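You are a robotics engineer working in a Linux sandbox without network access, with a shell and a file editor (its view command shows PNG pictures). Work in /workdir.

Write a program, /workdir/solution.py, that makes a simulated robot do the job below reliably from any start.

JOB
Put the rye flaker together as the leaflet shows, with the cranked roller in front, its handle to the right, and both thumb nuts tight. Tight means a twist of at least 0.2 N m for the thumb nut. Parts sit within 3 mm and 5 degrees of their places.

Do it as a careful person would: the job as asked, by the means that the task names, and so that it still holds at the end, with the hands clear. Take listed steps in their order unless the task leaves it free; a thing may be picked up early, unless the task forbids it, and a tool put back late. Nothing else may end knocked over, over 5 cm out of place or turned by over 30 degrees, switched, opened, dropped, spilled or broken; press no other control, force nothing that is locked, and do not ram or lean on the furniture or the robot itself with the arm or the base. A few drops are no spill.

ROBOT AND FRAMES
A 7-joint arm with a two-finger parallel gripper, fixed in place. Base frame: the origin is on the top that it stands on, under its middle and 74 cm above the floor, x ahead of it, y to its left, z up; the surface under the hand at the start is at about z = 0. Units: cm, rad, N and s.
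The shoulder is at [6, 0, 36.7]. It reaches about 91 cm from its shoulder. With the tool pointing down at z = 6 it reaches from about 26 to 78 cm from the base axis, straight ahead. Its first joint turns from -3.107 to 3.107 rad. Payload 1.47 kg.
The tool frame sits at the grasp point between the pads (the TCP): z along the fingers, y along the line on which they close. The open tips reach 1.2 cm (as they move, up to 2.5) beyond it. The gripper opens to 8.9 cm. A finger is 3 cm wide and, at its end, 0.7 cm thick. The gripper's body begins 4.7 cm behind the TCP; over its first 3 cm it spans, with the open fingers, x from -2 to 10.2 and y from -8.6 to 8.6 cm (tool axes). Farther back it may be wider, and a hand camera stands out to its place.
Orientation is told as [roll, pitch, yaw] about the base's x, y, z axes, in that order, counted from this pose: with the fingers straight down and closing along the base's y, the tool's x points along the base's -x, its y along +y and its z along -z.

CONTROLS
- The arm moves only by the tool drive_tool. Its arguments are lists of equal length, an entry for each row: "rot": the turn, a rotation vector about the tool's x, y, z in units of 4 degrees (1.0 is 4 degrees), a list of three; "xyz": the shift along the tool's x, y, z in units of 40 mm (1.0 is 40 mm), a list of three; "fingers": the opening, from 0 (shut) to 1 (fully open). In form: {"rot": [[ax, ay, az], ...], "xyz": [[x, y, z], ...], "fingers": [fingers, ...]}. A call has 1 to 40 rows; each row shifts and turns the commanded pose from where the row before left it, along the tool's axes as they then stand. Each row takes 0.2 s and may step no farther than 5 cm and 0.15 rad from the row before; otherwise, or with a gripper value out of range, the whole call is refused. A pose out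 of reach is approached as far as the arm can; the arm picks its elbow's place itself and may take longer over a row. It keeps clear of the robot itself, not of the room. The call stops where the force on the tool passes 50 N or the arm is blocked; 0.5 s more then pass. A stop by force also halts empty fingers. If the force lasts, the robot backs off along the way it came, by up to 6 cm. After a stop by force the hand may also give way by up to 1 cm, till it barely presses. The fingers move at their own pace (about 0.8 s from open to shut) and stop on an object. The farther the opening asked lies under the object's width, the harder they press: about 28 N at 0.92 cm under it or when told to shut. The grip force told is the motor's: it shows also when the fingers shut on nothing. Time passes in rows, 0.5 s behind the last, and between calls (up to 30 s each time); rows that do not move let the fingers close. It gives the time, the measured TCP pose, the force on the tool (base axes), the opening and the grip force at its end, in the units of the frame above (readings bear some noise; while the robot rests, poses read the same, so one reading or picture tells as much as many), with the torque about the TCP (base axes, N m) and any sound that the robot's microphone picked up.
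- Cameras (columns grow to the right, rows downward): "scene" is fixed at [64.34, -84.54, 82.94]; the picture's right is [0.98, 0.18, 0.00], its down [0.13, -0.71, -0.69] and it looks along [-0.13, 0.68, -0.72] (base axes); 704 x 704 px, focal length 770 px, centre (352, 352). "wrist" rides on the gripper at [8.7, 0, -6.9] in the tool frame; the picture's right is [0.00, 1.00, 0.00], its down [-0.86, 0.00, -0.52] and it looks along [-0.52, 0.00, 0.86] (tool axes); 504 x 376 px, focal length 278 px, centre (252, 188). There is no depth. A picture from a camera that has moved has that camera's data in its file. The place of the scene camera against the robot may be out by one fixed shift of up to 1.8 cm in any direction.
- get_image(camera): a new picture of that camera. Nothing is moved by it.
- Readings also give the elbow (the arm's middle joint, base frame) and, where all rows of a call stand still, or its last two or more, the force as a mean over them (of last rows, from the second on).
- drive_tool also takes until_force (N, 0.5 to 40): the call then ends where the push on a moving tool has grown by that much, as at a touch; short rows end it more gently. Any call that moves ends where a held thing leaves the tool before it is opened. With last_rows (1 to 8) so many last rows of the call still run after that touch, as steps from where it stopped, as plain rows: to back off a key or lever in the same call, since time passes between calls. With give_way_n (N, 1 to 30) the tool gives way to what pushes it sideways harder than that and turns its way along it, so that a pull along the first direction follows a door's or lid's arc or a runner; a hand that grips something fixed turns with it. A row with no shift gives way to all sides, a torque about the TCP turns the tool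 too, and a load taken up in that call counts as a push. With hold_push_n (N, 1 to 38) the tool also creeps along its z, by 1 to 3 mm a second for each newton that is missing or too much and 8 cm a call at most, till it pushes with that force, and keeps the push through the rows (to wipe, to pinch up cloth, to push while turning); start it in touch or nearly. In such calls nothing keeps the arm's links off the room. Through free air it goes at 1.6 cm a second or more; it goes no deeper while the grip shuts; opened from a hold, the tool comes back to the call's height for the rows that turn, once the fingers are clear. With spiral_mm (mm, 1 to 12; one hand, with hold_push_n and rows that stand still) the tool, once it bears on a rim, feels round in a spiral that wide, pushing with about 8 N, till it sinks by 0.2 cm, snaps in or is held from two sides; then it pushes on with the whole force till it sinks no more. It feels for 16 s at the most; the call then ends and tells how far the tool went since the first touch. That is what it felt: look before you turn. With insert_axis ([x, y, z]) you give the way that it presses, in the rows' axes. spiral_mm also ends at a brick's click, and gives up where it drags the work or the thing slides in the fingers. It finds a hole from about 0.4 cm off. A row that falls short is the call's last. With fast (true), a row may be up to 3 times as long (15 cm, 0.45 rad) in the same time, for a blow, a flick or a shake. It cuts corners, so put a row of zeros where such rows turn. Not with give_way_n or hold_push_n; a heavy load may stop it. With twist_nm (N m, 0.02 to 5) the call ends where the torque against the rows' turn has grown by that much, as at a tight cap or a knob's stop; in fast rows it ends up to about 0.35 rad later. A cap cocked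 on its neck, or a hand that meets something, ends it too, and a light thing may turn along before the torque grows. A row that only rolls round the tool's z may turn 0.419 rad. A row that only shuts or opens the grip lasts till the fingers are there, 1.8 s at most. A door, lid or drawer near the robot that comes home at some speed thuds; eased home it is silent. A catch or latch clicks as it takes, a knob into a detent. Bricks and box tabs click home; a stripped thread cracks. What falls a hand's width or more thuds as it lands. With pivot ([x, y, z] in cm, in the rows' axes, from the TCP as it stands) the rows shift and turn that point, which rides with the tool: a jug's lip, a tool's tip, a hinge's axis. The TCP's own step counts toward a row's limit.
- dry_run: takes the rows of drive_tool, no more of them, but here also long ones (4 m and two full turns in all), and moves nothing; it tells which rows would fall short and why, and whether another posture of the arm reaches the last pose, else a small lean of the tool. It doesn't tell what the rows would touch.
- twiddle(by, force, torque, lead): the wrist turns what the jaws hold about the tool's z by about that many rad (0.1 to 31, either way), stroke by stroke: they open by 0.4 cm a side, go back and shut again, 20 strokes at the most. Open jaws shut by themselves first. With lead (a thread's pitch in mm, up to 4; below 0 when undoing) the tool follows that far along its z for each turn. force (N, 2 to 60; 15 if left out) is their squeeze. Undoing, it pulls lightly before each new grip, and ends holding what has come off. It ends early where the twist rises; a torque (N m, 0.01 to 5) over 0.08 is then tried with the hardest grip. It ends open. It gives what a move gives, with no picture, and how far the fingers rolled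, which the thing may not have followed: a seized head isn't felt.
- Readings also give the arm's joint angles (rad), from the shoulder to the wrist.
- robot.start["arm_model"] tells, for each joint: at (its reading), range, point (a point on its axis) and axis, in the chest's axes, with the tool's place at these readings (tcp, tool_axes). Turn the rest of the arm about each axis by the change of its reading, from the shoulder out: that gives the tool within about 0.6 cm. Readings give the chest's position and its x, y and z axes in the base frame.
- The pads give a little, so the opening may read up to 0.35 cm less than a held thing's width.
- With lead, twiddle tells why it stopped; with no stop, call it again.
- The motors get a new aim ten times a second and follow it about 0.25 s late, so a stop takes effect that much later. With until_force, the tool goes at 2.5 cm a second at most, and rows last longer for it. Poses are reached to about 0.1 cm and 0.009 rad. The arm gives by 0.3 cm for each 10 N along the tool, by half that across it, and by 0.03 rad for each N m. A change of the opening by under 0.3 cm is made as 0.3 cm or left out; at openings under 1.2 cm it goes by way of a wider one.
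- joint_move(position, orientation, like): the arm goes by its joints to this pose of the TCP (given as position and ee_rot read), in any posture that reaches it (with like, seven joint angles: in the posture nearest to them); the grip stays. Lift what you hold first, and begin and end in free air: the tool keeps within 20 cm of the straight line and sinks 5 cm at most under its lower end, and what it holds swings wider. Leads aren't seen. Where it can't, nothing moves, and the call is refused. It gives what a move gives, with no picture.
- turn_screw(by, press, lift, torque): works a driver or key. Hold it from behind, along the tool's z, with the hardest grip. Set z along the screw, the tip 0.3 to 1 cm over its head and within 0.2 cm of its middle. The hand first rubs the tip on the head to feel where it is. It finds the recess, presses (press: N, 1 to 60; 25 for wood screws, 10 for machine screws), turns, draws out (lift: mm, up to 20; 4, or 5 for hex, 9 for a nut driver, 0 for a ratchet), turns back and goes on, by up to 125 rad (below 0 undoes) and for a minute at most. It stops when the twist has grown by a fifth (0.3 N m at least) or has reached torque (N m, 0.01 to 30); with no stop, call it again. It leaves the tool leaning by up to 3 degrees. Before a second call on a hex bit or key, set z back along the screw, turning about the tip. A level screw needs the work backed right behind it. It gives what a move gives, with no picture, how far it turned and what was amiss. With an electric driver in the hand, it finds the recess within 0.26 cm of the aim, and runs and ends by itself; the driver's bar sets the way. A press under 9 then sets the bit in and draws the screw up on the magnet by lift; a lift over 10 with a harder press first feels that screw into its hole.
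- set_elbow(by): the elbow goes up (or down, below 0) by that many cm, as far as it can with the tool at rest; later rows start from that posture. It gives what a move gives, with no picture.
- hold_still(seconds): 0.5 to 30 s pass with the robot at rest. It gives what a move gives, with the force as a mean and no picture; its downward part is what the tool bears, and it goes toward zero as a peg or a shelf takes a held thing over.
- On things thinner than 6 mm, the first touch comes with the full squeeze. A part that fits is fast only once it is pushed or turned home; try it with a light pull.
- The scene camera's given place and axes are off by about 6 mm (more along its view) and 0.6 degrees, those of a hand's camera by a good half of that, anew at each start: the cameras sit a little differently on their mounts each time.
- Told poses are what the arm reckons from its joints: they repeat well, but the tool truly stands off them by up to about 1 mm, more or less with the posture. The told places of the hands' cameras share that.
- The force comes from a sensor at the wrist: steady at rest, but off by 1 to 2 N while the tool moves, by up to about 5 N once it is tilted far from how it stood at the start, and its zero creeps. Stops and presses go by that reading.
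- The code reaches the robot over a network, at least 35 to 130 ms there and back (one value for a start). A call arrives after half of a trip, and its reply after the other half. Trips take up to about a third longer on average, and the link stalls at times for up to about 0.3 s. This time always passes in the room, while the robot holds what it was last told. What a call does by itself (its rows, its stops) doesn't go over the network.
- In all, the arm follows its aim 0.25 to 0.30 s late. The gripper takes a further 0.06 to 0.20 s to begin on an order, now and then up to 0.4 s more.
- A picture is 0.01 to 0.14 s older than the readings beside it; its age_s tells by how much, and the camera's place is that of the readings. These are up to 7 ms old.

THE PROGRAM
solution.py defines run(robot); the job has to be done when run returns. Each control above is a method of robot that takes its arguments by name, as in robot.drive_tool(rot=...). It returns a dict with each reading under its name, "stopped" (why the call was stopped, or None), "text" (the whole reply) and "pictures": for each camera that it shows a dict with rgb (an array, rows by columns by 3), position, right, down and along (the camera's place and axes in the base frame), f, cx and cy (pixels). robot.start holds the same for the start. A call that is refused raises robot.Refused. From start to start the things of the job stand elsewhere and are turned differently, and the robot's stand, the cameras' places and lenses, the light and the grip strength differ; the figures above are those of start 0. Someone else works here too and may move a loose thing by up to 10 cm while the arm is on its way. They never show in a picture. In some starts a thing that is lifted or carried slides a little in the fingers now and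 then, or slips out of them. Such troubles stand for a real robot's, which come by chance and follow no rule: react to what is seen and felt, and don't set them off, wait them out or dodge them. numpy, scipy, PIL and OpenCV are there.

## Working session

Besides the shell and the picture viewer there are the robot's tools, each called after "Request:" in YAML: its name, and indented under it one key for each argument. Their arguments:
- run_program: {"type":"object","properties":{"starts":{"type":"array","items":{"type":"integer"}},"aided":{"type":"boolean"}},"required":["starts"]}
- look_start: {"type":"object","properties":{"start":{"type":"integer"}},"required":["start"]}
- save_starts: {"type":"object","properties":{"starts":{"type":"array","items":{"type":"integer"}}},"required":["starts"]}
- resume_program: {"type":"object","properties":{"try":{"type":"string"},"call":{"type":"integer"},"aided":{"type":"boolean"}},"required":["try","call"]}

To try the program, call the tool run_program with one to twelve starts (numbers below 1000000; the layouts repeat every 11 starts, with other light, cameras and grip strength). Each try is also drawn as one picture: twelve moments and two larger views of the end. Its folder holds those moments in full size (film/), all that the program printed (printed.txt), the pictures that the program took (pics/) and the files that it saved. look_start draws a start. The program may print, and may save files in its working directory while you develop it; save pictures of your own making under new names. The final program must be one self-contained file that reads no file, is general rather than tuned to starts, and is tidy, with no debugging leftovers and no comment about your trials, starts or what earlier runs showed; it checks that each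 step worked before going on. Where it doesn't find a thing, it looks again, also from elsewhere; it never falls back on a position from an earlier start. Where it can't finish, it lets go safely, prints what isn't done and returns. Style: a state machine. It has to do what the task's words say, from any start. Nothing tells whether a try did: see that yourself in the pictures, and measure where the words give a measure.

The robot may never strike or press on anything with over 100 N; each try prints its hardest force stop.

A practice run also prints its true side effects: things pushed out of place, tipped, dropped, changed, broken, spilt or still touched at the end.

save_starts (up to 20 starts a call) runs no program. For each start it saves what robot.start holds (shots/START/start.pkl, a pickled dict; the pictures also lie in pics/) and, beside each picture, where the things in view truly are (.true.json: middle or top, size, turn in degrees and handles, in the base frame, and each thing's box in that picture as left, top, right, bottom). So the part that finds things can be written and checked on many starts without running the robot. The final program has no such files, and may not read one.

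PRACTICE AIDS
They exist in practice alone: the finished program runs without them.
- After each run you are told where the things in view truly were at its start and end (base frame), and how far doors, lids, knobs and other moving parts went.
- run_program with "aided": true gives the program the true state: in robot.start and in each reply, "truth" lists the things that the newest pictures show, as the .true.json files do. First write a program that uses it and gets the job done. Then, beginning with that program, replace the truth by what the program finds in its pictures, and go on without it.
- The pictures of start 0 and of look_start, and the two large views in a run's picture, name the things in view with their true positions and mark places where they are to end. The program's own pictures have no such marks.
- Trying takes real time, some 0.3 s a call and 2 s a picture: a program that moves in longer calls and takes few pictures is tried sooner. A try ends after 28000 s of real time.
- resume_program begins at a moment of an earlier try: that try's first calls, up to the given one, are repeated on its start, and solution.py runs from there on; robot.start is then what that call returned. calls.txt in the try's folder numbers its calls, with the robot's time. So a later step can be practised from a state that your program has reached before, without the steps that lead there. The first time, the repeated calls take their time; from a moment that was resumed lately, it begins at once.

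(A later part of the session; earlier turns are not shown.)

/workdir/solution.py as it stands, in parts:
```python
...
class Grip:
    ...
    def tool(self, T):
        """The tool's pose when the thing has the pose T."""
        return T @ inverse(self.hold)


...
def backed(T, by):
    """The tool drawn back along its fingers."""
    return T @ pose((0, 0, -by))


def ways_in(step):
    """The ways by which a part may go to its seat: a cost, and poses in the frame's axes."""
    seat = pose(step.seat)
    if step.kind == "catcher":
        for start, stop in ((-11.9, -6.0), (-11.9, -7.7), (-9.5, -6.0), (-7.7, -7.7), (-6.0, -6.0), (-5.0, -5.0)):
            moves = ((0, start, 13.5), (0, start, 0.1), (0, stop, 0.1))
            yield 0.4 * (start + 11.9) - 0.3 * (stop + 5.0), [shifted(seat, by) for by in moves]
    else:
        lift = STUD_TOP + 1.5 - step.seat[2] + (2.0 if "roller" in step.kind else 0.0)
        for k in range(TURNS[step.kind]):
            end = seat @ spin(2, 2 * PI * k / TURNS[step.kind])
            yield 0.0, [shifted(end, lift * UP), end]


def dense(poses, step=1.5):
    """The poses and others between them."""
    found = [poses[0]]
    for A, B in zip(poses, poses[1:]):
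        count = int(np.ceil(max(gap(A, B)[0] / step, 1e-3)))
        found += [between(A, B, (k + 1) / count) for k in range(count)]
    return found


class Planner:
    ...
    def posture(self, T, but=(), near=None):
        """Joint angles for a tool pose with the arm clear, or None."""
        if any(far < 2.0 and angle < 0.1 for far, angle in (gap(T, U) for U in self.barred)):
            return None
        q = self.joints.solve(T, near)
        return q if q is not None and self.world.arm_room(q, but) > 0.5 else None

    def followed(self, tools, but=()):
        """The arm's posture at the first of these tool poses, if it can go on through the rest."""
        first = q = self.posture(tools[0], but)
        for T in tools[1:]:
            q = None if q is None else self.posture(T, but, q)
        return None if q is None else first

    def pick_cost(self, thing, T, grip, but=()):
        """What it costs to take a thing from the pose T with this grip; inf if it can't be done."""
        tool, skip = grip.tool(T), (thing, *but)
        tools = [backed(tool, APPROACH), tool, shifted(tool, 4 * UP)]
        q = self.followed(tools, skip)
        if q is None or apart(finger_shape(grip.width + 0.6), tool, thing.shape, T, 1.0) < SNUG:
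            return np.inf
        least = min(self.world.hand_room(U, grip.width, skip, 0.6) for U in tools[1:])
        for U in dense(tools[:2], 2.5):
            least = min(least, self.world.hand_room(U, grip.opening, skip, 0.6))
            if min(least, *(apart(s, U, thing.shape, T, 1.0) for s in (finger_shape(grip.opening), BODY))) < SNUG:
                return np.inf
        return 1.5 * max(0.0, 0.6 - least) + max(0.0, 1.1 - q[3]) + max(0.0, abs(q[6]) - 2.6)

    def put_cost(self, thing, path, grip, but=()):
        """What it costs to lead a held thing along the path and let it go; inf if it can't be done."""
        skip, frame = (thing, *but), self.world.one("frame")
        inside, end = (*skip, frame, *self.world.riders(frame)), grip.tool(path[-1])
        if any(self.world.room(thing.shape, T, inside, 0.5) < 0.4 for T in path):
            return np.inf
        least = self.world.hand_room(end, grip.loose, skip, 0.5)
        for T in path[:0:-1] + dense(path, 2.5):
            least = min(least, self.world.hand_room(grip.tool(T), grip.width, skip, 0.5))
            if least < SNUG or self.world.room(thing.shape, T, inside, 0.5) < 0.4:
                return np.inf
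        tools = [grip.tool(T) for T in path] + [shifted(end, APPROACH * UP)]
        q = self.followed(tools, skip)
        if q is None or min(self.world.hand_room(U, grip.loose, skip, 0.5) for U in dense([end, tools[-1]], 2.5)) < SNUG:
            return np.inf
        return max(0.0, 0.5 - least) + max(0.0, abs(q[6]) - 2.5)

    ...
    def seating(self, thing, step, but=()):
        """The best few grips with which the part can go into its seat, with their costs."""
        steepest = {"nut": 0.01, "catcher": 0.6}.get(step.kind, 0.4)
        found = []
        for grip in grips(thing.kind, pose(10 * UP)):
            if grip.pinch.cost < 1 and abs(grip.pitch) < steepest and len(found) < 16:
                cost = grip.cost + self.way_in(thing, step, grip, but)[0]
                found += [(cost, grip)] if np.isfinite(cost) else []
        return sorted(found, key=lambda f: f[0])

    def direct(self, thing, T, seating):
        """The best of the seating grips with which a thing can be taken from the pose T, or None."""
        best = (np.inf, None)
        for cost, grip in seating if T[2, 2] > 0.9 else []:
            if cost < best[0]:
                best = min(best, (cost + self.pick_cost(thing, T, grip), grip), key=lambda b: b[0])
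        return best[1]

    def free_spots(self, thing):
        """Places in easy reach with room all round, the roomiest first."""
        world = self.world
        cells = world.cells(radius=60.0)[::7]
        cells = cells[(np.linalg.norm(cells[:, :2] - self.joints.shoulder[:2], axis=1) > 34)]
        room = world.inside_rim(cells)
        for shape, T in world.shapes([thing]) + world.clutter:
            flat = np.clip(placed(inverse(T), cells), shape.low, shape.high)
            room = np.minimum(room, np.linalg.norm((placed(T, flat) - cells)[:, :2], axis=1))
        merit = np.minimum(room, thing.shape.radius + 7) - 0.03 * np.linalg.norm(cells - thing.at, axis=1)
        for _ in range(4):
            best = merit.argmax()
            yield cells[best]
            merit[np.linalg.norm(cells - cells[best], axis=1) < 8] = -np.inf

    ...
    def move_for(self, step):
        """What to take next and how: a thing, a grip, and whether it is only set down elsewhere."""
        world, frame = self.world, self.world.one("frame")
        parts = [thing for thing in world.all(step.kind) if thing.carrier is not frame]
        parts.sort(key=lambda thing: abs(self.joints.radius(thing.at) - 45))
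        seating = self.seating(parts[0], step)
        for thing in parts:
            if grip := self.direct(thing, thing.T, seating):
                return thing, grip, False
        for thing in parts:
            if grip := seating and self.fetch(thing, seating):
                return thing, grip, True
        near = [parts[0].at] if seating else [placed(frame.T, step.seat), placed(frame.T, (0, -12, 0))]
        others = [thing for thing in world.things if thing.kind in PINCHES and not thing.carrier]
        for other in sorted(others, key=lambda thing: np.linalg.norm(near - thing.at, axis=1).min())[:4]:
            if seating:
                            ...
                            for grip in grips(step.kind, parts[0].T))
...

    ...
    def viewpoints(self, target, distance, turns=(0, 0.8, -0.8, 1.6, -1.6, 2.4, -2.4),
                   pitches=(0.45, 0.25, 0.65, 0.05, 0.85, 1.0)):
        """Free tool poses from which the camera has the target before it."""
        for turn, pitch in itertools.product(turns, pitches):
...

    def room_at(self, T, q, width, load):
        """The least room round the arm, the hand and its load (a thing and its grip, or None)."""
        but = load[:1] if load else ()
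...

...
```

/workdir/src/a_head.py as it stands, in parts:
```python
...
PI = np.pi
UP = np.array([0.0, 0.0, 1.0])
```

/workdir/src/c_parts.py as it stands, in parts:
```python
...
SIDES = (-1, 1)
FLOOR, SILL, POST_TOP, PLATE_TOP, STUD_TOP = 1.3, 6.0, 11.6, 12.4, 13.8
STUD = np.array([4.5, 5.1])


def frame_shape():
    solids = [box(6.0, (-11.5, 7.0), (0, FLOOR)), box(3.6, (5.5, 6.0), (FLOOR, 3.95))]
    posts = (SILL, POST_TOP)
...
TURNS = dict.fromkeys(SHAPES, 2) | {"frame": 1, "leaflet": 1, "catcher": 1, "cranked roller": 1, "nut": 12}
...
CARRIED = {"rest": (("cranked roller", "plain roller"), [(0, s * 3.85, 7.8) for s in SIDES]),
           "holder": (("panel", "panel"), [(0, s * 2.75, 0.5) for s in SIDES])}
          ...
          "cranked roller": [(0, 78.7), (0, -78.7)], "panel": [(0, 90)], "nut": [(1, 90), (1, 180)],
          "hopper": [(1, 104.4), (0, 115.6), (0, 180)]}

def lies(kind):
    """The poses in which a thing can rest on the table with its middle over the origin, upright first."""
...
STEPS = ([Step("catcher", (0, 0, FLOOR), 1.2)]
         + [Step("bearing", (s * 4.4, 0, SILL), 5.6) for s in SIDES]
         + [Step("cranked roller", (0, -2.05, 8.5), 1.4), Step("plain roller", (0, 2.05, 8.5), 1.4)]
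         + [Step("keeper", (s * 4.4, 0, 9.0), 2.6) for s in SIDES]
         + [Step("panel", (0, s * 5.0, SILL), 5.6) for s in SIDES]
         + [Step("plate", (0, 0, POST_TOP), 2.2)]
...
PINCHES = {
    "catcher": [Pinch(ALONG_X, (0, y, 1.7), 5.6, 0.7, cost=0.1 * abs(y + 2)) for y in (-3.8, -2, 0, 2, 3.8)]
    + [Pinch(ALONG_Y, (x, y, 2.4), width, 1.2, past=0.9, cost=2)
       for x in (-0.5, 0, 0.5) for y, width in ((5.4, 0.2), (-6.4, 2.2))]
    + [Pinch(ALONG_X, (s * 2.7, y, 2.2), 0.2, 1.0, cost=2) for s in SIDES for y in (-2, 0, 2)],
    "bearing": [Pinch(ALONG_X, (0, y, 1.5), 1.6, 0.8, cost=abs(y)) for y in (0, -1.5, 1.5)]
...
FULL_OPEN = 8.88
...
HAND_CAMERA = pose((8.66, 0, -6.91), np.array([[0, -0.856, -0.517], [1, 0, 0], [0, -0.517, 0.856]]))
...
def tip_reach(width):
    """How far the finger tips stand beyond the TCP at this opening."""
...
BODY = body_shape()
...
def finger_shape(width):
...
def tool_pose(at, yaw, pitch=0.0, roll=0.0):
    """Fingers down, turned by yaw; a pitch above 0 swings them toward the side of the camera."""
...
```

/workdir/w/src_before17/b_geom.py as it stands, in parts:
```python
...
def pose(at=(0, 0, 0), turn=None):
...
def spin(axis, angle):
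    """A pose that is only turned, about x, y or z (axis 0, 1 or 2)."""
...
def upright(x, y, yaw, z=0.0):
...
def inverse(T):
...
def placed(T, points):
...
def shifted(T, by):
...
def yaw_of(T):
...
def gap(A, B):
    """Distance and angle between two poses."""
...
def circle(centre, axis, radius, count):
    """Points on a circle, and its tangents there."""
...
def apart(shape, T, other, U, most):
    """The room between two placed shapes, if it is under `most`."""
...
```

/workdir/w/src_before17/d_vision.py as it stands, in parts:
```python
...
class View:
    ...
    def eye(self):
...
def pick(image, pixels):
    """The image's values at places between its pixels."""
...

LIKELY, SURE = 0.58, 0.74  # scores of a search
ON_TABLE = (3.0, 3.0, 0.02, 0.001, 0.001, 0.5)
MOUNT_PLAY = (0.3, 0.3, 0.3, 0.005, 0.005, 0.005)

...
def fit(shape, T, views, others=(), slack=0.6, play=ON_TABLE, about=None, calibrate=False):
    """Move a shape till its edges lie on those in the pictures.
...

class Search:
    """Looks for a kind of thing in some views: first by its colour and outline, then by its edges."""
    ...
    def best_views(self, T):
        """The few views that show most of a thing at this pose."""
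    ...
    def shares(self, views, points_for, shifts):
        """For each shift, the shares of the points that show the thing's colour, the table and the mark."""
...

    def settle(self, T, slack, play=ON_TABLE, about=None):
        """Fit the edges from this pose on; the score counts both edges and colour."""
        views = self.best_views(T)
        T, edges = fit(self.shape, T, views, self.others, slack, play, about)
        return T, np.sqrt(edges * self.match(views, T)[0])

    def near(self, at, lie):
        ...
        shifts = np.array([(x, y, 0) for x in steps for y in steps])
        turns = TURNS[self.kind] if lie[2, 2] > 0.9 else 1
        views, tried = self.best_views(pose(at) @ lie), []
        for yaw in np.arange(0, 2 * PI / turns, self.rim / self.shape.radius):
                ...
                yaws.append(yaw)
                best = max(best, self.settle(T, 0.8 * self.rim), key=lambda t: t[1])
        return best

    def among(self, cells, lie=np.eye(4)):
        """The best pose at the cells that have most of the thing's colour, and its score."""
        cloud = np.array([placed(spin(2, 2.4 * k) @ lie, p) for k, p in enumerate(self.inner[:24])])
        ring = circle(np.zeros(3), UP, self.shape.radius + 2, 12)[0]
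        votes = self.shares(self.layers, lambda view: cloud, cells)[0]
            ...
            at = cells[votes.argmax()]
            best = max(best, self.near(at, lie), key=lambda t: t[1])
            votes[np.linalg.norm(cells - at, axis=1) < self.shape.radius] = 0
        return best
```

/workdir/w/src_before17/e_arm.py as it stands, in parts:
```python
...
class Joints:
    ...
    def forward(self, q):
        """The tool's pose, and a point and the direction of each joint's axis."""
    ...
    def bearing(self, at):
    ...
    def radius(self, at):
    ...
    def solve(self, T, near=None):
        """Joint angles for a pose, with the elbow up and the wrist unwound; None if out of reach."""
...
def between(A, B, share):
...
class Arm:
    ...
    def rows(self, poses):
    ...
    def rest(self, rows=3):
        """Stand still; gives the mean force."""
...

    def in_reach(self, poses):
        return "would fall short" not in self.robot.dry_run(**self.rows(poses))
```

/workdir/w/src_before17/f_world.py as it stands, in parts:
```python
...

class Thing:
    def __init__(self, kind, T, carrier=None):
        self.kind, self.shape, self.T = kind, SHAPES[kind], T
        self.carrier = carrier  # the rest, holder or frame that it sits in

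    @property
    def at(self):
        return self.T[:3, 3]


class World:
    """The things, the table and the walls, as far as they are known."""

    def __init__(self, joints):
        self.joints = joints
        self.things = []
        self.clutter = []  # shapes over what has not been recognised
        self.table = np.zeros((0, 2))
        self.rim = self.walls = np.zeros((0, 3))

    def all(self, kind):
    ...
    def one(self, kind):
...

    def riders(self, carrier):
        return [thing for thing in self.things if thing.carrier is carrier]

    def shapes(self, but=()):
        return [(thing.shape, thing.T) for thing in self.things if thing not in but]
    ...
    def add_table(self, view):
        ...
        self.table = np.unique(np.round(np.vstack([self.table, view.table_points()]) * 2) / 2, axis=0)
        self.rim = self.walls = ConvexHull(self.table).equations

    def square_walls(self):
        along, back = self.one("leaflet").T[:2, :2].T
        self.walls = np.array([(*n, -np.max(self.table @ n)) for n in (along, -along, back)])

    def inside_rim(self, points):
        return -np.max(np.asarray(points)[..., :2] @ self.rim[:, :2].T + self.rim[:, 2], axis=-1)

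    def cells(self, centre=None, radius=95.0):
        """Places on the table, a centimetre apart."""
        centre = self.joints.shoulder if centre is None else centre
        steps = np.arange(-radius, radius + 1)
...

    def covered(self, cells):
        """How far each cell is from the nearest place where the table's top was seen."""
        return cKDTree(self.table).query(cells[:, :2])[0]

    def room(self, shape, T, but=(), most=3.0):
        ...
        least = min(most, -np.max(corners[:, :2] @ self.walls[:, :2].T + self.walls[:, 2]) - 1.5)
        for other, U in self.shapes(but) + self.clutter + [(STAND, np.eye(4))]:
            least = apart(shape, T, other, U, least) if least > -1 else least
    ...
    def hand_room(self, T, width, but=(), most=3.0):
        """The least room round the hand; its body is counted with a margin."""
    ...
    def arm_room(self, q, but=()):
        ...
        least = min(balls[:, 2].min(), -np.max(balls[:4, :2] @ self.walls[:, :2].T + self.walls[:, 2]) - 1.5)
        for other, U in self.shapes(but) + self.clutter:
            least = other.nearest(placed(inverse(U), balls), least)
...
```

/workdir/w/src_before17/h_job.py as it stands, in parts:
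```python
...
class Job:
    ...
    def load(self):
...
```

```bash
cd /workdir && sed -i 's/(1, 104.4), (0, 115.6), (0, 180)/(1, 75.6), (0, 64.4), (0, 180)/' src/c_parts.py && python3 - <<'E'
def sub(p,a,b):
    s=open(p).read(); assert s.count(a)==1,(p,a,s.count(a)); open(p,'w').write(s.replace(a,b))
W='src/f_world.py'
sub(W,'''        self.carrier = carrier  # the rest, holder or frame that it sits in

    @property
    def at(self):
        return self.T[:3, 3]
''','''        self.carrier = carrier  # the rest, holder or frame that it sits in
        self.fallen = False  # it may lie in any way

    @property
    def at(self):
        return self.T[:3, 3]

    @property
    def middle(self):
        return placed(self.T, self.shape.middle)
''')
sub(W,'''        self.clutter = []  # shapes over what has not been recognised
        self.table = np.zeros((0, 2))
''','''        self.seated = {}  # the part in each finished step's seat
        self.unknown = 28.0  # things that have not been recognised may stand this high
        self.table = np.zeros((0, 2))
        self.table_gaps = None
''')
sub(W,'''    def riders(self, carrier):''','''    def loose(self, kind):
        return [thing for thing in self.all(kind) if thing not in self.seated.values()]

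    def missing(self):
        wanted = collections.Counter(step.kind for step in STEPS)
        return list((wanted - collections.Counter(thing.kind for thing in self.things)).elements())

    def forget(self, thing):
        self.things = [other for other in self.things if thing not in (other, other.carrier)]

    def riders(self, carrier):''')
sub(W,'''    def shapes(self, but=()):''','''    def free_slots(self, carrier, kind):
        """The poses in which the rest or the holder could take a part."""
        slots = [carrier.T @ pose(slot) for slot in CARRIED[carrier.kind][1]]
        slots = [T for T in slots if all(gap(T, rider.T)[0] > 2 for rider in self.riders(carrier))]
        return [U for T in slots for U in ([T] if kind == "panel" else [T, T @ spin(2, PI)])]

    def shapes(self, but=()):''')
sub(W,'''        self.rim = self.walls = ConvexHull(self.table).equations

    def square_walls(self):
        along, back = self.one("leaflet").T[:2, :2].T
        self.walls = np.array([(*n, -np.max(self.table @ n)) for n in (along, -along, back)])
''','''        self.rim = self.walls = ConvexHull(self.table).equations
        unseen = np.ones((2 * MAP + 1, 2 * MAP + 1), np.uint8)
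        x, y = np.clip(np.round(self.table).astype(int) + MAP, 0, 2 * MAP).T
        unseen[y, x] = 0
        self.table_gaps = cv2.distanceTransform(unseen, cv2.DIST_L2, 3)
        if self.one("leaflet"):
            self.square_walls()

    def square_walls(self):
        along, back = self.one("leaflet").T[:2, :2].T
        self.walls = np.array([(*n, -np.max(self.table @ n)) for n in (along, -along, back)])
''')
sub(W,'''    def covered(self, cells):
        """How far each cell is from the nearest place where the table's top was seen."""
        return cKDTree(self.table).query(cells[:, :2])[0]
''','''    def covered(self, points):
        """How far each point is from the nearest place where the table's top was seen."""
        return pick(self.table_gaps, points[..., :2] + MAP)
''')
sub(W,'self.shapes(but) + self.clutter + [','self.shapes(but) + [')
sub(W,'self.shapes(but) + self.clutter:','self.shapes(but):')
sub(W,'''class Thing:''','''MAP = 160  # how far the map of the table reaches from the base


class Thing:''')
V='src/d_vision.py'
sub(V,'''LIKELY, SURE = 0.58, 0.74  # scores of a search
ON_TABLE = (3.0, 3.0, 0.02, 0.001, 0.001, 0.5)
''','''DOUBTFUL, LIKELY, SURE = 0.42, 0.58, 0.74  # scores of a search

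# How far a thing may be off, along and about x, y and z.
ON_TABLE = (3.0, 3.0, 0.02, 0.001, 0.001, 0.5)
ANYHOW = (1.0, 1.0, 0.5, 0.2, 0.2, 0.3)
IN_SLOT = (0.3, 0.05, 0.02, 0.001, 0.001, 0.005)
IN_SEAT = (0.2, 0.2, 0.2, 0.03, 0.03, 0.03)
IN_HAND = (0.3, 0.04, 0.1, 0.005, 0.04, 0.005)
SLIPPED = (1.0, 0.04, 1.0, 0.01, 0.3, 0.01)
''')
sub(V,'''    def settle(self, T, slack, play=ON_TABLE, about=None):
        """Fit the edges from this pose on; the score counts both edges and colour."""
        views = self.best_views(T)
        T, edges = fit(self.shape, T, views, self.others, slack, play, about)
''','''    def has_gone(self, T):
        """Whether the table shows where the thing should be."""
        return self.shares(self.layers, lambda view: placed(T, self.inner), np.zeros((1, 3)))[1, 0] > 0.65

    def settle(self, T, slack, play=ON_TABLE):
        """Fit the edges from this pose on; the score counts both edges and colour."""
        views = self.best_views(T)
        T, edges = fit(self.shape, T, views, self.others, slack, play)
''')
sub(V,'''        turns = TURNS[self.kind] if lie[2, 2] > 0.9 else 1
''','''        turns = TURNS[self.kind] if abs(lie[2, 2]) > 0.9 else 1
''')
sub(V,'''                best = max(best, self.settle(T, 0.8 * self.rim), key=lambda t: t[1])
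        return best

    def among(self, cells, lie=np.eye(4)):
        """The best pose at the cells that have most of the thing's colour, and its score."""
        cloud = np.array([placed(spin(2, 2.4 * k) @ lie, p) for k, p in enumerate(self.inner[:24])])
''','''                best = best_of([best, self.settle(T, 0.8 * self.rim)])
        return best

    def among(self, cells, ways):
        """The best pose, lying in one of these ways, at the cells that have most of the thing's colour."""
        cloud = np.array([placed(spin(2, 2.4 * k) @ ways[k % len(ways)], p) for k, p in enumerate(self.inner[:24])])
''')
sub(V,'''            best = max(best, self.near(at, lie), key=lambda t: t[1])
''','''            best = best_of([best] + [self.near(at, lie) for lie in ways])
''')
sub(V,'''class Search:''','''def best_of(fits):
    return max(fits, key=lambda found: found[1])


class Search:''')
A='src/e_arm.py'
sub(A,'''    def in_reach(self, poses):
        return "would fall short" not in self.robot.dry_run(**self.rows(poses))
''','''    def tighten(self):
        """Turn a nut some turns on, stroke by stroke. Gives the twist that it has met, in N m."""
        self.reading = self.robot.twiddle(by=22.0, force=20.0, torque=NUT_TWIST, lead=NUT_PITCH)
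        self.aim, self.opening = self.tool, self.width
        why = self.reading["stopped"] or ""
        told = re.search(r"([\\d.]+) N m", why)
        return float(told[1]) if told else NUT_TWIST * ("rose to the torque" in why)
''')
sub('src/c_parts.py','''STUD = np.array([4.5, 5.1])
''','''STUD = np.array([4.5, 5.1])
THREAD_START = 0.56  # how high over its seat a nut meets the thread
NUT_PITCH = 0.8  # mm
NUT_TWIST, TIGHT = 0.32, 0.24  # N m: what is aimed at, and the least that is accepted
''')
E
cat > src/g_plan.py <<'E'


# ---------------------------------------------------------------- planning grips and ways

APPROACH = 7.0  # the hand stops this far back from a grip to look
LIFT = 2.2  # a part is clear of its slot when lifted by this much
SNUG = 0.12  # the least room that the fingers need
STRADDLE = 2.8  # the opening that has the catcher's knob between the fingers
TURNED_DROP = 0.6  # a part that was turned over may be let go this high over the table
PITCHES = np.radians([0, 10, -10, 20, -20, 30, -30, 38, -38, 45, -45, 52, 60])
MOVES = [move for move in itertools.product((0, -1, 1), (0, -1, 1), (1, 0)) if any(move)]


class Grip:
    """A way to hold a thing: `hold` is the thing's pose in the tool's axes, `lie` how it is to be set down."""

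    def __init__(self, hold, pinch, pitch, lie, turning):
        self.hold, self.width, self.lie = hold, pinch.width, lie
        self.drop = TURNED_DROP * turning
        self.cost = pinch.cost + 3.0 * abs(pitch)
        self.opening = min(self.width + 2.0, FULL_OPEN)
        self.loose = min(max(self.width + 0.9, 1.3), FULL_OPEN)

    def tool(self, T):
        """The tool's pose when the thing has the pose T."""
        return T @ inverse(self.hold)


def grips(pinches, T, lie=np.eye(4), pitches=PITCHES):
    """The ways to grip a thing at the pose T that is to be set down in this lie, the best liked first."""
    found, up = [], T[:3, :3] @ lie[2, :3]
    turning = up[2] < 0.85
    for pinch, side, pitch in itertools.product(pinches, SIDES, pitches):
        closing = side * T[:3, :3] @ (np.cos(pinch.heading), np.sin(pinch.heading), 0)
        if abs(closing[2]) > 0.5 or abs(closing @ up) > 0.05:
            continue
        tool = tool_pose((0, 0, 0), np.arctan2(-closing[0], closing[1]), pitch, np.arcsin(closing[2]))
        across, _, ahead = tool[:3, :3].T
        tip = placed(T, pinch.point) + pinch.past * ahead
        floor = (pinch.low + lie[2, 3] if lie[2, 2] > 0.9 else 0.3) - TURNED_DROP * turning
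        tip += up * max(0, floor + 1.55 * abs(across @ up) - placed(lie @ inverse(T), tip)[2])
        tip[2] = max(tip[2], 0.15 + 1.55 * abs(across[2]) + (pinch.width / 2 + 1.8) * abs(closing[2]))
        if ahead @ up < -0.45:
            tool = shifted(tool, tip - tip_reach(pinch.width) * ahead)
            found.append(Grip(inverse(tool) @ T, pinch, np.arccos(min(-ahead[2], -ahead @ up, 1)), lie, turning))
    return sorted(found, key=lambda grip: grip.cost)


def backed(T, by):
    """The tool drawn back along its fingers."""
    return T @ pose((0, 0, -by))


def dense(poses, step=1.5):
    """The poses and others between them."""
    found = [poses[0]]
    for A, B in zip(poses, poses[1:]):
        count = int(np.ceil(max(gap(A, B)[0] / step, 1e-3)))
        found += [between(A, B, (k + 1) / count) for k in range(count)]
    return found


class Planner:
    def __init__(self, world):
        self.world, self.joints = world, world.joints
        self.barred = []  # tool poses that the robot would not go to

    def posture(self, T, but=(), near=None):
        """Joint angles for a tool pose with the arm clear, or None."""
        if any(far < 2.0 and angle < 0.1 for far, angle in (gap(T, U) for U in self.barred)):
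            return None
        q = self.joints.solve(T, near)
        return q if q is not None and self.world.arm_room(q, but) > 0.5 else None

    def followed(self, tools, but=()):
        """The arm's posture at the first of these tool poses, if it can go on through the rest."""
        first = q = self.posture(tools[0], but)
        for T in tools[1:]:
            q = None if q is None else self.posture(T, but, q)
        return None if q is None else first

    # ------------------------------------------------------------ taking and putting

    def pick_cost(self, thing, T, grip, but=()):
        """What it costs to take a thing from the pose T with this grip; inf if it can't be done."""
        tool, skip = grip.tool(T), (thing, *but)
        tools = [backed(tool, APPROACH), tool, shifted(tool, LIFT * UP)]
        q = self.followed(tools, skip)
        if q is None or apart(finger_shape(grip.width + 0.6), tool, thing.shape, T, 1.0) < SNUG:
            return np.inf
        least = min(self.world.hand_room(U, grip.width, skip, 0.6) for U in tools[1:])
        for U in dense(tools[:2], 2.5):
            least = min(least, self.world.hand_room(U, grip.opening, skip, 0.6))
            if min(least, *(apart(s, U, thing.shape, T, 1.0) for s in (finger_shape(grip.opening), BODY))) < SNUG:
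                return np.inf
        return 1.5 * max(0.0, 0.6 - least) + max(0.0, 1.1 - q[3]) + max(0.0, abs(q[6]) - 2.6)

    def put_cost(self, thing, path, grip, carrier=None, but=()):
        """What it costs to lead a held thing along the path and let it go; inf if it can't be done."""
        world, skip, end = self.world, (thing, *but), grip.tool(path[-1])
        inside = (*skip, carrier, *world.riders(carrier)) if carrier else skip
        least = world.hand_room(end, grip.loose, skip, 0.5)
        for T in path[:0:-1] + dense(path, 2.5):
            least = min(least, world.hand_room(grip.tool(T), grip.width, skip, 0.5))
            if least < SNUG or world.room(thing.shape, T, inside, 0.5) < 0.4:
                return np.inf
        away = [end, shifted(end, APPROACH * UP)]
        q = self.followed([grip.tool(T) for T in path] + away[1:], skip)
        if q is None or min(world.hand_room(U, grip.loose, skip, 0.5) for U in dense(away, 2.5)) < SNUG:
            return np.inf
        return max(0.0, 0.5 - least) + max(0.0, abs(q[6]) - 2.5)

    def ways_in(self, thing, step, but=()):
        """The ways by which a part may go to its seat: a cost, and poses in the frame's axes."""
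        seat, ways = pose(step.seat), []
        if step.kind == "catcher":
            stops = [stop for stop in (-5.0, -6.0, -7.7) if self.shove(stop, (thing, *but), 0.45)]
            for start, stop in itertools.product((-11.9, -9.5, -7.7, -6.0, -5.0), stops):
                moves = ((0, start, 13.5), (0, start, 0.1), (0, stop, 0.1))
                if start <= stop:
                    ways.append((0.4 * (start + 11.9) - 0.3 * (stop + 5.0), [shifted(seat, by) for by in moves]))
        else:
            lift = STUD_TOP + 1.5 - step.seat[2] + (2.0 if "roller" in step.kind else 0.0)
            for k in range(TURNS[step.kind]):
                end = seat @ spin(2, 2 * PI * k / TURNS[step.kind])
                ways.append((0.0, [shifted(end, lift * UP), end]))
        return sorted(ways, key=lambda way: way[0])

    def way_in(self, thing, ways, grip, but=()):
        """The cheapest of these ways with this grip: its cost and its poses."""
        frame, best = self.world.one("frame"), (np.inf, None)
        for extra, path in ways:
            if extra + 0.4 < best[0]:
                cost = extra + self.put_cost(thing, [frame.T @ T for T in path], grip, frame, but)
                best = min(best, (cost, path), key=lambda way: way[0])
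        return best

    def seating(self, thing, step, but=()):
        """The best few grips with which the part can go into its seat, with their costs."""
        pinches = [pinch for pinch in PINCHES[step.kind] if pinch.cost < 1]
        pitches = PITCHES[np.abs(PITCHES) < {"nut": 0.01, "catcher": 0.6}.get(step.kind, 0.4)]
        ways, found = self.ways_in(thing, step, but), []
        for grip in grips(pinches, pose(10 * UP), pitches=pitches):
            if len(found) < 16:
                cost = grip.cost + self.way_in(thing, ways, grip, but)[0]
                found += [(cost, grip)] if np.isfinite(cost) else []
        return sorted(found, key=lambda choice: choice[0])

    def direct(self, thing, T, seating):
        """The best of the seating grips with which a thing can be taken from the pose T, or None."""
        best = (np.inf, None)
        for cost, grip in seating if T[2, 2] > 0.85 else []:
            if cost < best[0]:
                best = min(best, (cost + self.pick_cost(thing, T, grip), grip), key=lambda choice: choice[0])
        return best[1]

    def free_spots(self, thing):
        """Places in easy reach with room all round, the roomiest first."""
        world = self.world
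        cells = world.cells(radius=60.0)[::7]
        cells = cells[np.linalg.norm(cells[:, :2] - self.joints.shoulder[:2], axis=1) > 34]
        ring = circle(np.zeros(3), UP, thing.shape.radius + 2, 12)[0]
        room = world.inside_rim(cells) * (world.covered(cells[:, None] + ring).max(1) < 3) * (world.covered(cells) < 2)
        for shape, T in world.shapes([thing]):
            nearest = placed(T, np.clip(placed(inverse(T), cells), shape.low, shape.high))
            room = np.minimum(room, np.linalg.norm((nearest - cells)[:, :2], axis=1))
        merit = np.minimum(room, thing.shape.radius + 7) - 0.03 * np.linalg.norm(cells - thing.at, axis=1)
        for _ in range(4):
            best = merit.argmax()
            yield cells[best]
            merit[np.linalg.norm(cells - cells[best], axis=1) < 8] = -np.inf

    def places(self, thing, grip):
        """Poses in which a thing might be set down, each with the rest or holder that would take it."""
        for kind, (kinds, _) in CARRIED.items():
            if thing.kind in kinds:
                for carrier in self.world.all(kind):
                    for T in self.world.free_slots(carrier, thing.kind):
                        yield from [(T, carrier), (T @ spin(2, PI), carrier)][:1 + (thing.kind == "panel")]
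                return
        heading = yaw_of(grip.tool(thing.T)) - self.joints.bearing(thing.at) - yaw_of(grip.tool(grip.lie))
        for spot, turn in itertools.product(self.free_spots(thing), (0, 0.8, -0.8, 1.6, -1.6, 2.4, -2.4, PI)):
            yield upright(spot[0], spot[1], self.joints.bearing(spot) + heading + turn) @ grip.lie, None

    def parking(self, thing, grip, seating):
        """A place to which this grip can bring a thing, and from which it can be seated; or None."""
        for T, carrier in self.places(thing, grip):
            path = [shifted(T, 5 * UP), shifted(T, grip.drop * UP * (carrier is None))]
            if np.isfinite(self.put_cost(thing, path, grip, carrier)):
                if not seating or T[2, 2] < 0.9 or self.direct(thing, T, seating[:6]):
                    return T, carrier
        return None

    def fetch(self, thing, seating=()):
        """The best grip that brings a thing to a better place or turns it more upright, or None."""
        better = [lie @ spin(2, k * PI) for lie in lies(thing.kind) for k in range(min(2, TURNS[thing.kind]))
                  if thing.T[2, 2] + 0.5 < lie[2, 2] < 0.9]
        for lie in [np.eye(4)] + better:
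            choices = [(grip.cost + self.pick_cost(thing, thing.T, grip), grip)
                       for grip in grips(PINCHES[thing.kind], thing.T, lie)]
            for cost, grip in sorted(choices, key=lambda choice: choice[0]):
                if np.isfinite(cost) and self.parking(thing, grip, seating):
                    return grip
        return None

    def move_for(self, step):
        """What to take next and how: a thing, a grip, and whether it is only set down elsewhere."""
        world, frame = self.world, self.world.one("frame")
        parts = sorted(world.loose(step.kind),
                       key=lambda thing: (thing.carrier is not frame, abs(self.joints.radius(thing.at) - 45)))
        seating = self.seating(parts[0], step, parts[1:] if parts[0].carrier is frame else ())
        for thing in parts:
            if grip := self.direct(thing, thing.T, seating):
                return thing, grip, False
        for thing in parts:
            if grip := seating and self.fetch(thing, seating):
                return thing, grip, True
        near = [parts[0].at] if seating else [placed(frame.T, step.seat), placed(frame.T, (0, -12, 0))]
        others = [thing for thing in world.things if thing.kind in PINCHES and not thing.carrier]
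        for other in sorted(others, key=lambda thing: np.linalg.norm(near - thing.at, axis=1).min())[:4]:
            if seating:
                frees = any(np.isfinite(self.pick_cost(parts[0], parts[0].T, grip, [other]))
                            for grip in grips(PINCHES[step.kind], parts[0].T))
            else:
                frees = self.seating(parts[0], step, [other])
            if grip := frees and self.fetch(other):
                return other, grip, True
        return None

    def shove(self, out, but, margin):
        """Tool poses that push the catcher home from this far out, a finger on each side of its knob."""
        frame = self.world.one("frame")

        def touching(y, side, lean):
            tool = tool_pose((0, 0, 0), side * PI / 2, -side * lean)
            corner = placed(tool, (-side * 1.55, 0, tip_reach(STRADDLE)))
            return frame.T @ shifted(tool, (0, y - 5.5, 2.6 + 3.1 * np.sin(lean)) - corner)

        for last, first, side in itertools.product((0.33, 0.45, 0.55), (0.33, 0.15, 0.0), SIDES):
            start, end = touching(out - 0.6, side, first), touching(0.3, side, last)
            tools = [shifted(start, 6 * UP), start, end, backed(end, APPROACH + 2)]
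            if self.followed(tools, but) is not None and self.world.hand_room(start, STRADDLE, but) > margin:
                if all(self.world.hand_room(T, STRADDLE, but, 0.5) > 0.2 for T in dense(tools)):
                    return tools
        return None

    # ------------------------------------------------------------ ways through the air

    def room_at(self, T, q, width, load):
        """The least room round the arm, the hand and its load (a thing and its grip, or None)."""
        but = load[:1] if load else ()
        least = min(self.world.hand_room(T, width, but), self.world.arm_room(q, but))
        if load:
            least = min(least, self.world.room(load[0].shape, T @ load[1].hold, but), self.lowest(T, width, load))
        return least

    @staticmethod
    def lowest(T, width, load):
        shapes = [(finger_shape(width), T), (BODY, T)] + ([(load[0].shape, T @ load[1].hold)] if load else [])
        return min(placed(U, shape.corners)[:, 2].min() for shape, U in shapes)

    def is_free(self, T, q, width, load):
        return self.lowest(T, width, load) > self.world.unknown and self.room_at(T, q, width, load) > 2.0

    def viewpoints(self, target, distance, turns=(0, 0.8, -0.8, 1.6, -1.6, 2.4, -2.4),
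                   pitches=(0.45, 0.25, 0.65, 0.05, 0.85, 1.0)):
        """Free tool poses from which the camera has the target before it."""
        for turn, pitch in itertools.product(turns, pitches):
            T = tool_pose((0, 0, 0), self.joints.bearing(target) + PI + turn, pitch)
            T = shifted(T, target - placed(T @ HAND_CAMERA, (0, -0.1 * distance, distance)))
            q = self.posture(T)
            if q is not None and self.is_free(T, q, FULL_OPEN, None):
                yield T

    def lifts(self, T, q, width, load):
        """Ways up from this pose into free air, searched in steps of 2 cm: cost, corners and last posture."""
        here = min(self.room_at(T, q, width, load), 1.5)
        queue, tried, found = [(0.0, 0.0, [(0, 0, 0)], (0, 0, 0), q)], set(), {}
        while queue and len(tried) < 200:
            _, cost, corners, last, near = heapq.heappop(queue)
            cell = corners[-1]
            if cell in tried:
                continue
            tried.add(cell)
            U = shifted(T, 2.0 * np.array(cell))
            near = self.joints.solve(U, near) if any(cell) else q
            room = -np.inf if near is None else self.room_at(U, near, width, load)
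            if room < min(here, 0.5) - 0.15:
                continue
            cost += 6 * max(0.0, here - room)
            low = self.lowest(U, width, load)
            if room > 2.0 and low > self.world.unknown:
                found.setdefault(cell[2], (cost, [shifted(T, 2.0 * np.array(c)) for c in corners], near))
                if low > 31:
                    break
            for move in MOVES if room > 0.6 else MOVES[:1]:
                total = cost + 2 * np.linalg.norm(move) + 1.5 * (move != last and any(cell))
                to = tuple(a + b for a, b in zip(cell, move))
                way = (corners[:-1] if move == last else corners) + [to]
                heapq.heappush(queue, (total - 3.6 * to[2], total, way, move, near))
        return list(found.values())

    def sweep_is_clear(self, start, end, width, load):
        count = int(np.abs((end - start) * (2.5, 2, 1, 1.5, 1, 1, 0.5)).max() / 0.1) + 2
        postures = np.linspace(start, end, count)
        return all(self.is_free(self.joints.forward(q)[0], q, width, load)
                   for q in postures[np.argsort(np.abs(np.arange(count) - count / 2))])

    def route(self, T, q, goal, width, load):
        """A way from the pose T to the goal: the corners and the top posture of a way up from each."""
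        q_goal = self.joints.solve(goal)
        if q_goal is None:
            return None
        pairs = itertools.product(self.lifts(T, q, width, load), self.lifts(goal, q_goal, width, load))
        for (_, up, q_start), (_, down, q_end) in sorted(pairs, key=lambda pair: pair[0][0] + pair[1][0]):
            if self.sweep_is_clear(q_start, q_end, width, load):
                return up, q_start, down, q_end
        return None
E
grep -n "slid px" runs/016_start*/log.txt | awk '{print $NF}' | sort -n | tail -5; grep -A4 "== take panel" runs/016_start2/log.txt | cut -c1-120;  awk '/== (take|align) panel/{f=1} /== (insert|carry)/{f=0} f&&/fit panel|slid|drive 2/' runs/016_start[29]/log.txt | cut -c1-130
```

```text
1.9
1.9
3.2
3.6
4.9
== take panel panel
270 drive 2  t 409.3 [68.32 13.91 11.49] F [-0.2  0.3 -0.1] w 2.49 0.1 q   
271 drive 9 {'until_force': 5.0} t 411.7 [68.29 13.88  6.93] F [-0.4  0.3 -0.1] w 2.49 0.0 q   
272 drive 1  t 413.1 [68.32 13.89  6.94] F [-0.3  0.3 -0.1] w 0.4 25.8 q   
273 drive 2  t 414.1 [68.32 13.89  6.94] F [-0.3  0.3  0. ] w 0.4 26.0 q   
--
== take panel panel
302 drive 2  t 450.7 [72.36 10.17 11.51] F [-0.5  0.2 -0.2] w 2.39 0.1 q   
303 drive 10 {'until_force': 5.0} t 453.3 [72.33 10.16  6.97] F [-0.3  0.4 -0.4] w 2.39 0.0 q   
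304 drive 1  t 454.5 [72.3  10.16  7.01] F [-0.2  0.4 -0.1] w 0.4 25.9 q   
305 drive 2  t 455.6 [72.3  10.16  7.01] F [-0.1  0.5 -0.2] w 0.4 25.3 q   
270 drive 2  t 409.3 [68.32 13.91 11.49] F [-0.2  0.3 -0.1] w 2.49 0.1 q   
273 drive 2  t 414.1 [68.32 13.89  6.94] F [-0.3  0.3  0. ] w 0.4 26.0 q   
    fit panel score 0.98 d [ 0.17 -0.01 -0.02] r [ 0.04  1.13 -0.08]
    fit panel score 0.84 d [ 0.66 -0.02 -0.05] r [ 0.11  6.05 -0.15]
    fit panel score 0.97 d [-0.17  0.   -0.02] r [ 0.02 -0.19 -0.01]
    fit panel score 0.85 d [ 0.68 -0.08  0.  ] r [0.72 5.98 0.15]
    slid px 3.6
    fit panel score 0.97 d [ 0.05  0.   -0.  ] r [-0.01  0.33 -0.02]
    fit panel score 0.40 d [-3.41  0.01 -1.35] r [ -0.06 -24.42   0.02]
    slid px 0.3
302 drive 2  t 450.7 [72.36 10.17 11.51] F [-0.5  0.2 -0.2] w 2.39 0.1 q   
305 drive 2  t 455.6 [72.3  10.16  7.01] F [-0.1  0.5 -0.2] w 0.4 25.3 q   
    fit panel score 0.98 d [ 0.04 -0.   -0.01] r [-0.02  0.61 -0.04]
    fit panel score 0.95 d [ 1.24 -0.02 -0.45] r [ 0.12  7.43 -0.43]
    fit panel score 0.99 d [-0.11  0.   -0.02] r [-0.    0.24 -0.03]
    fit panel score 0.66 d [1.05 0.02 0.22] r [-0.12  2.86  0.14]
    slid px 3.2
    fit panel score 0.98 d [ 0.01  0.01 -0.01] r [-0.05  0.07 -0.02]
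    fit panel score 0.99 d [ 0.48 -0.    0.04] r [ 0.06  3.67 -0.05]
    slid px 0.1
242 drive 2  t 356.7 [50.2   9.97 11.47] F [0.1 0.1 0. ] w 2.48 0.1 q   
245 drive 2  t 361.6 [50.21  9.95  6.98] F [ 0.1 -0.1  0.1] w 0.41 25.7 q   
    fit panel score 0.99 d [ 0.15 -0.01 -0.02] r [-0.02  1.11  0.01]
    fit panel score 0.79 d [ 1.99 -0.04  0.22] r [ 0.37 15.25  0.06]
    fit panel score 0.98 d [-0.13 -0.01 -0.01] r [-0.   -0.84 -0.  ]
    fit panel score 1.00 d [-0.11  0.   -0.23] r [-0.04 -1.75 -0.04]
    slid px 1.1
    fit panel score 0.99 d [-0.02 -0.01 -0.  ] r [ 0.03 -0.12  0.  ]
    fit panel score 0.96 d [ 0.03 -0.01 -0.06] r [-0.01 -1.13  0.05]
    slid px 0.3
265 drive 2  t 389.3 [48.08  4.7  11.54] F [ 0.2 -0.3  0.1] w 2.39 0.1 q   
268 drive 2  t 394.0 [48.12  4.75  7.03] F [ 0.4 -0.1 -0.1] w 0.41 25.2 q   
    fit panel score 0.80 d [ 0.28 -0.01 -0.03] r [0.02 2.23 0.04]
    fit panel score 0.83 d [ 1.94  0.01 -0.15] r [-0.08 13.42  0.26]
    fit panel score 0.94 d [-0.23 -0.01  0.01] r [ 0.02 -1.37  0.  ]
    fit panel score 0.68 d [ 0.22 -0.02 -1.61] r [ 0.07 -5.87 -0.16]
    slid px 1.9
    fit panel score 0.97 d [-0.09 -0.01  0.01] r [-0.01 -0.49  0.01]
    fit panel score 0.65 d [ 3.43  0.01 -0.7 ] r [-0.14 23.85 -0.4 ]
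    slid px 1.0
```

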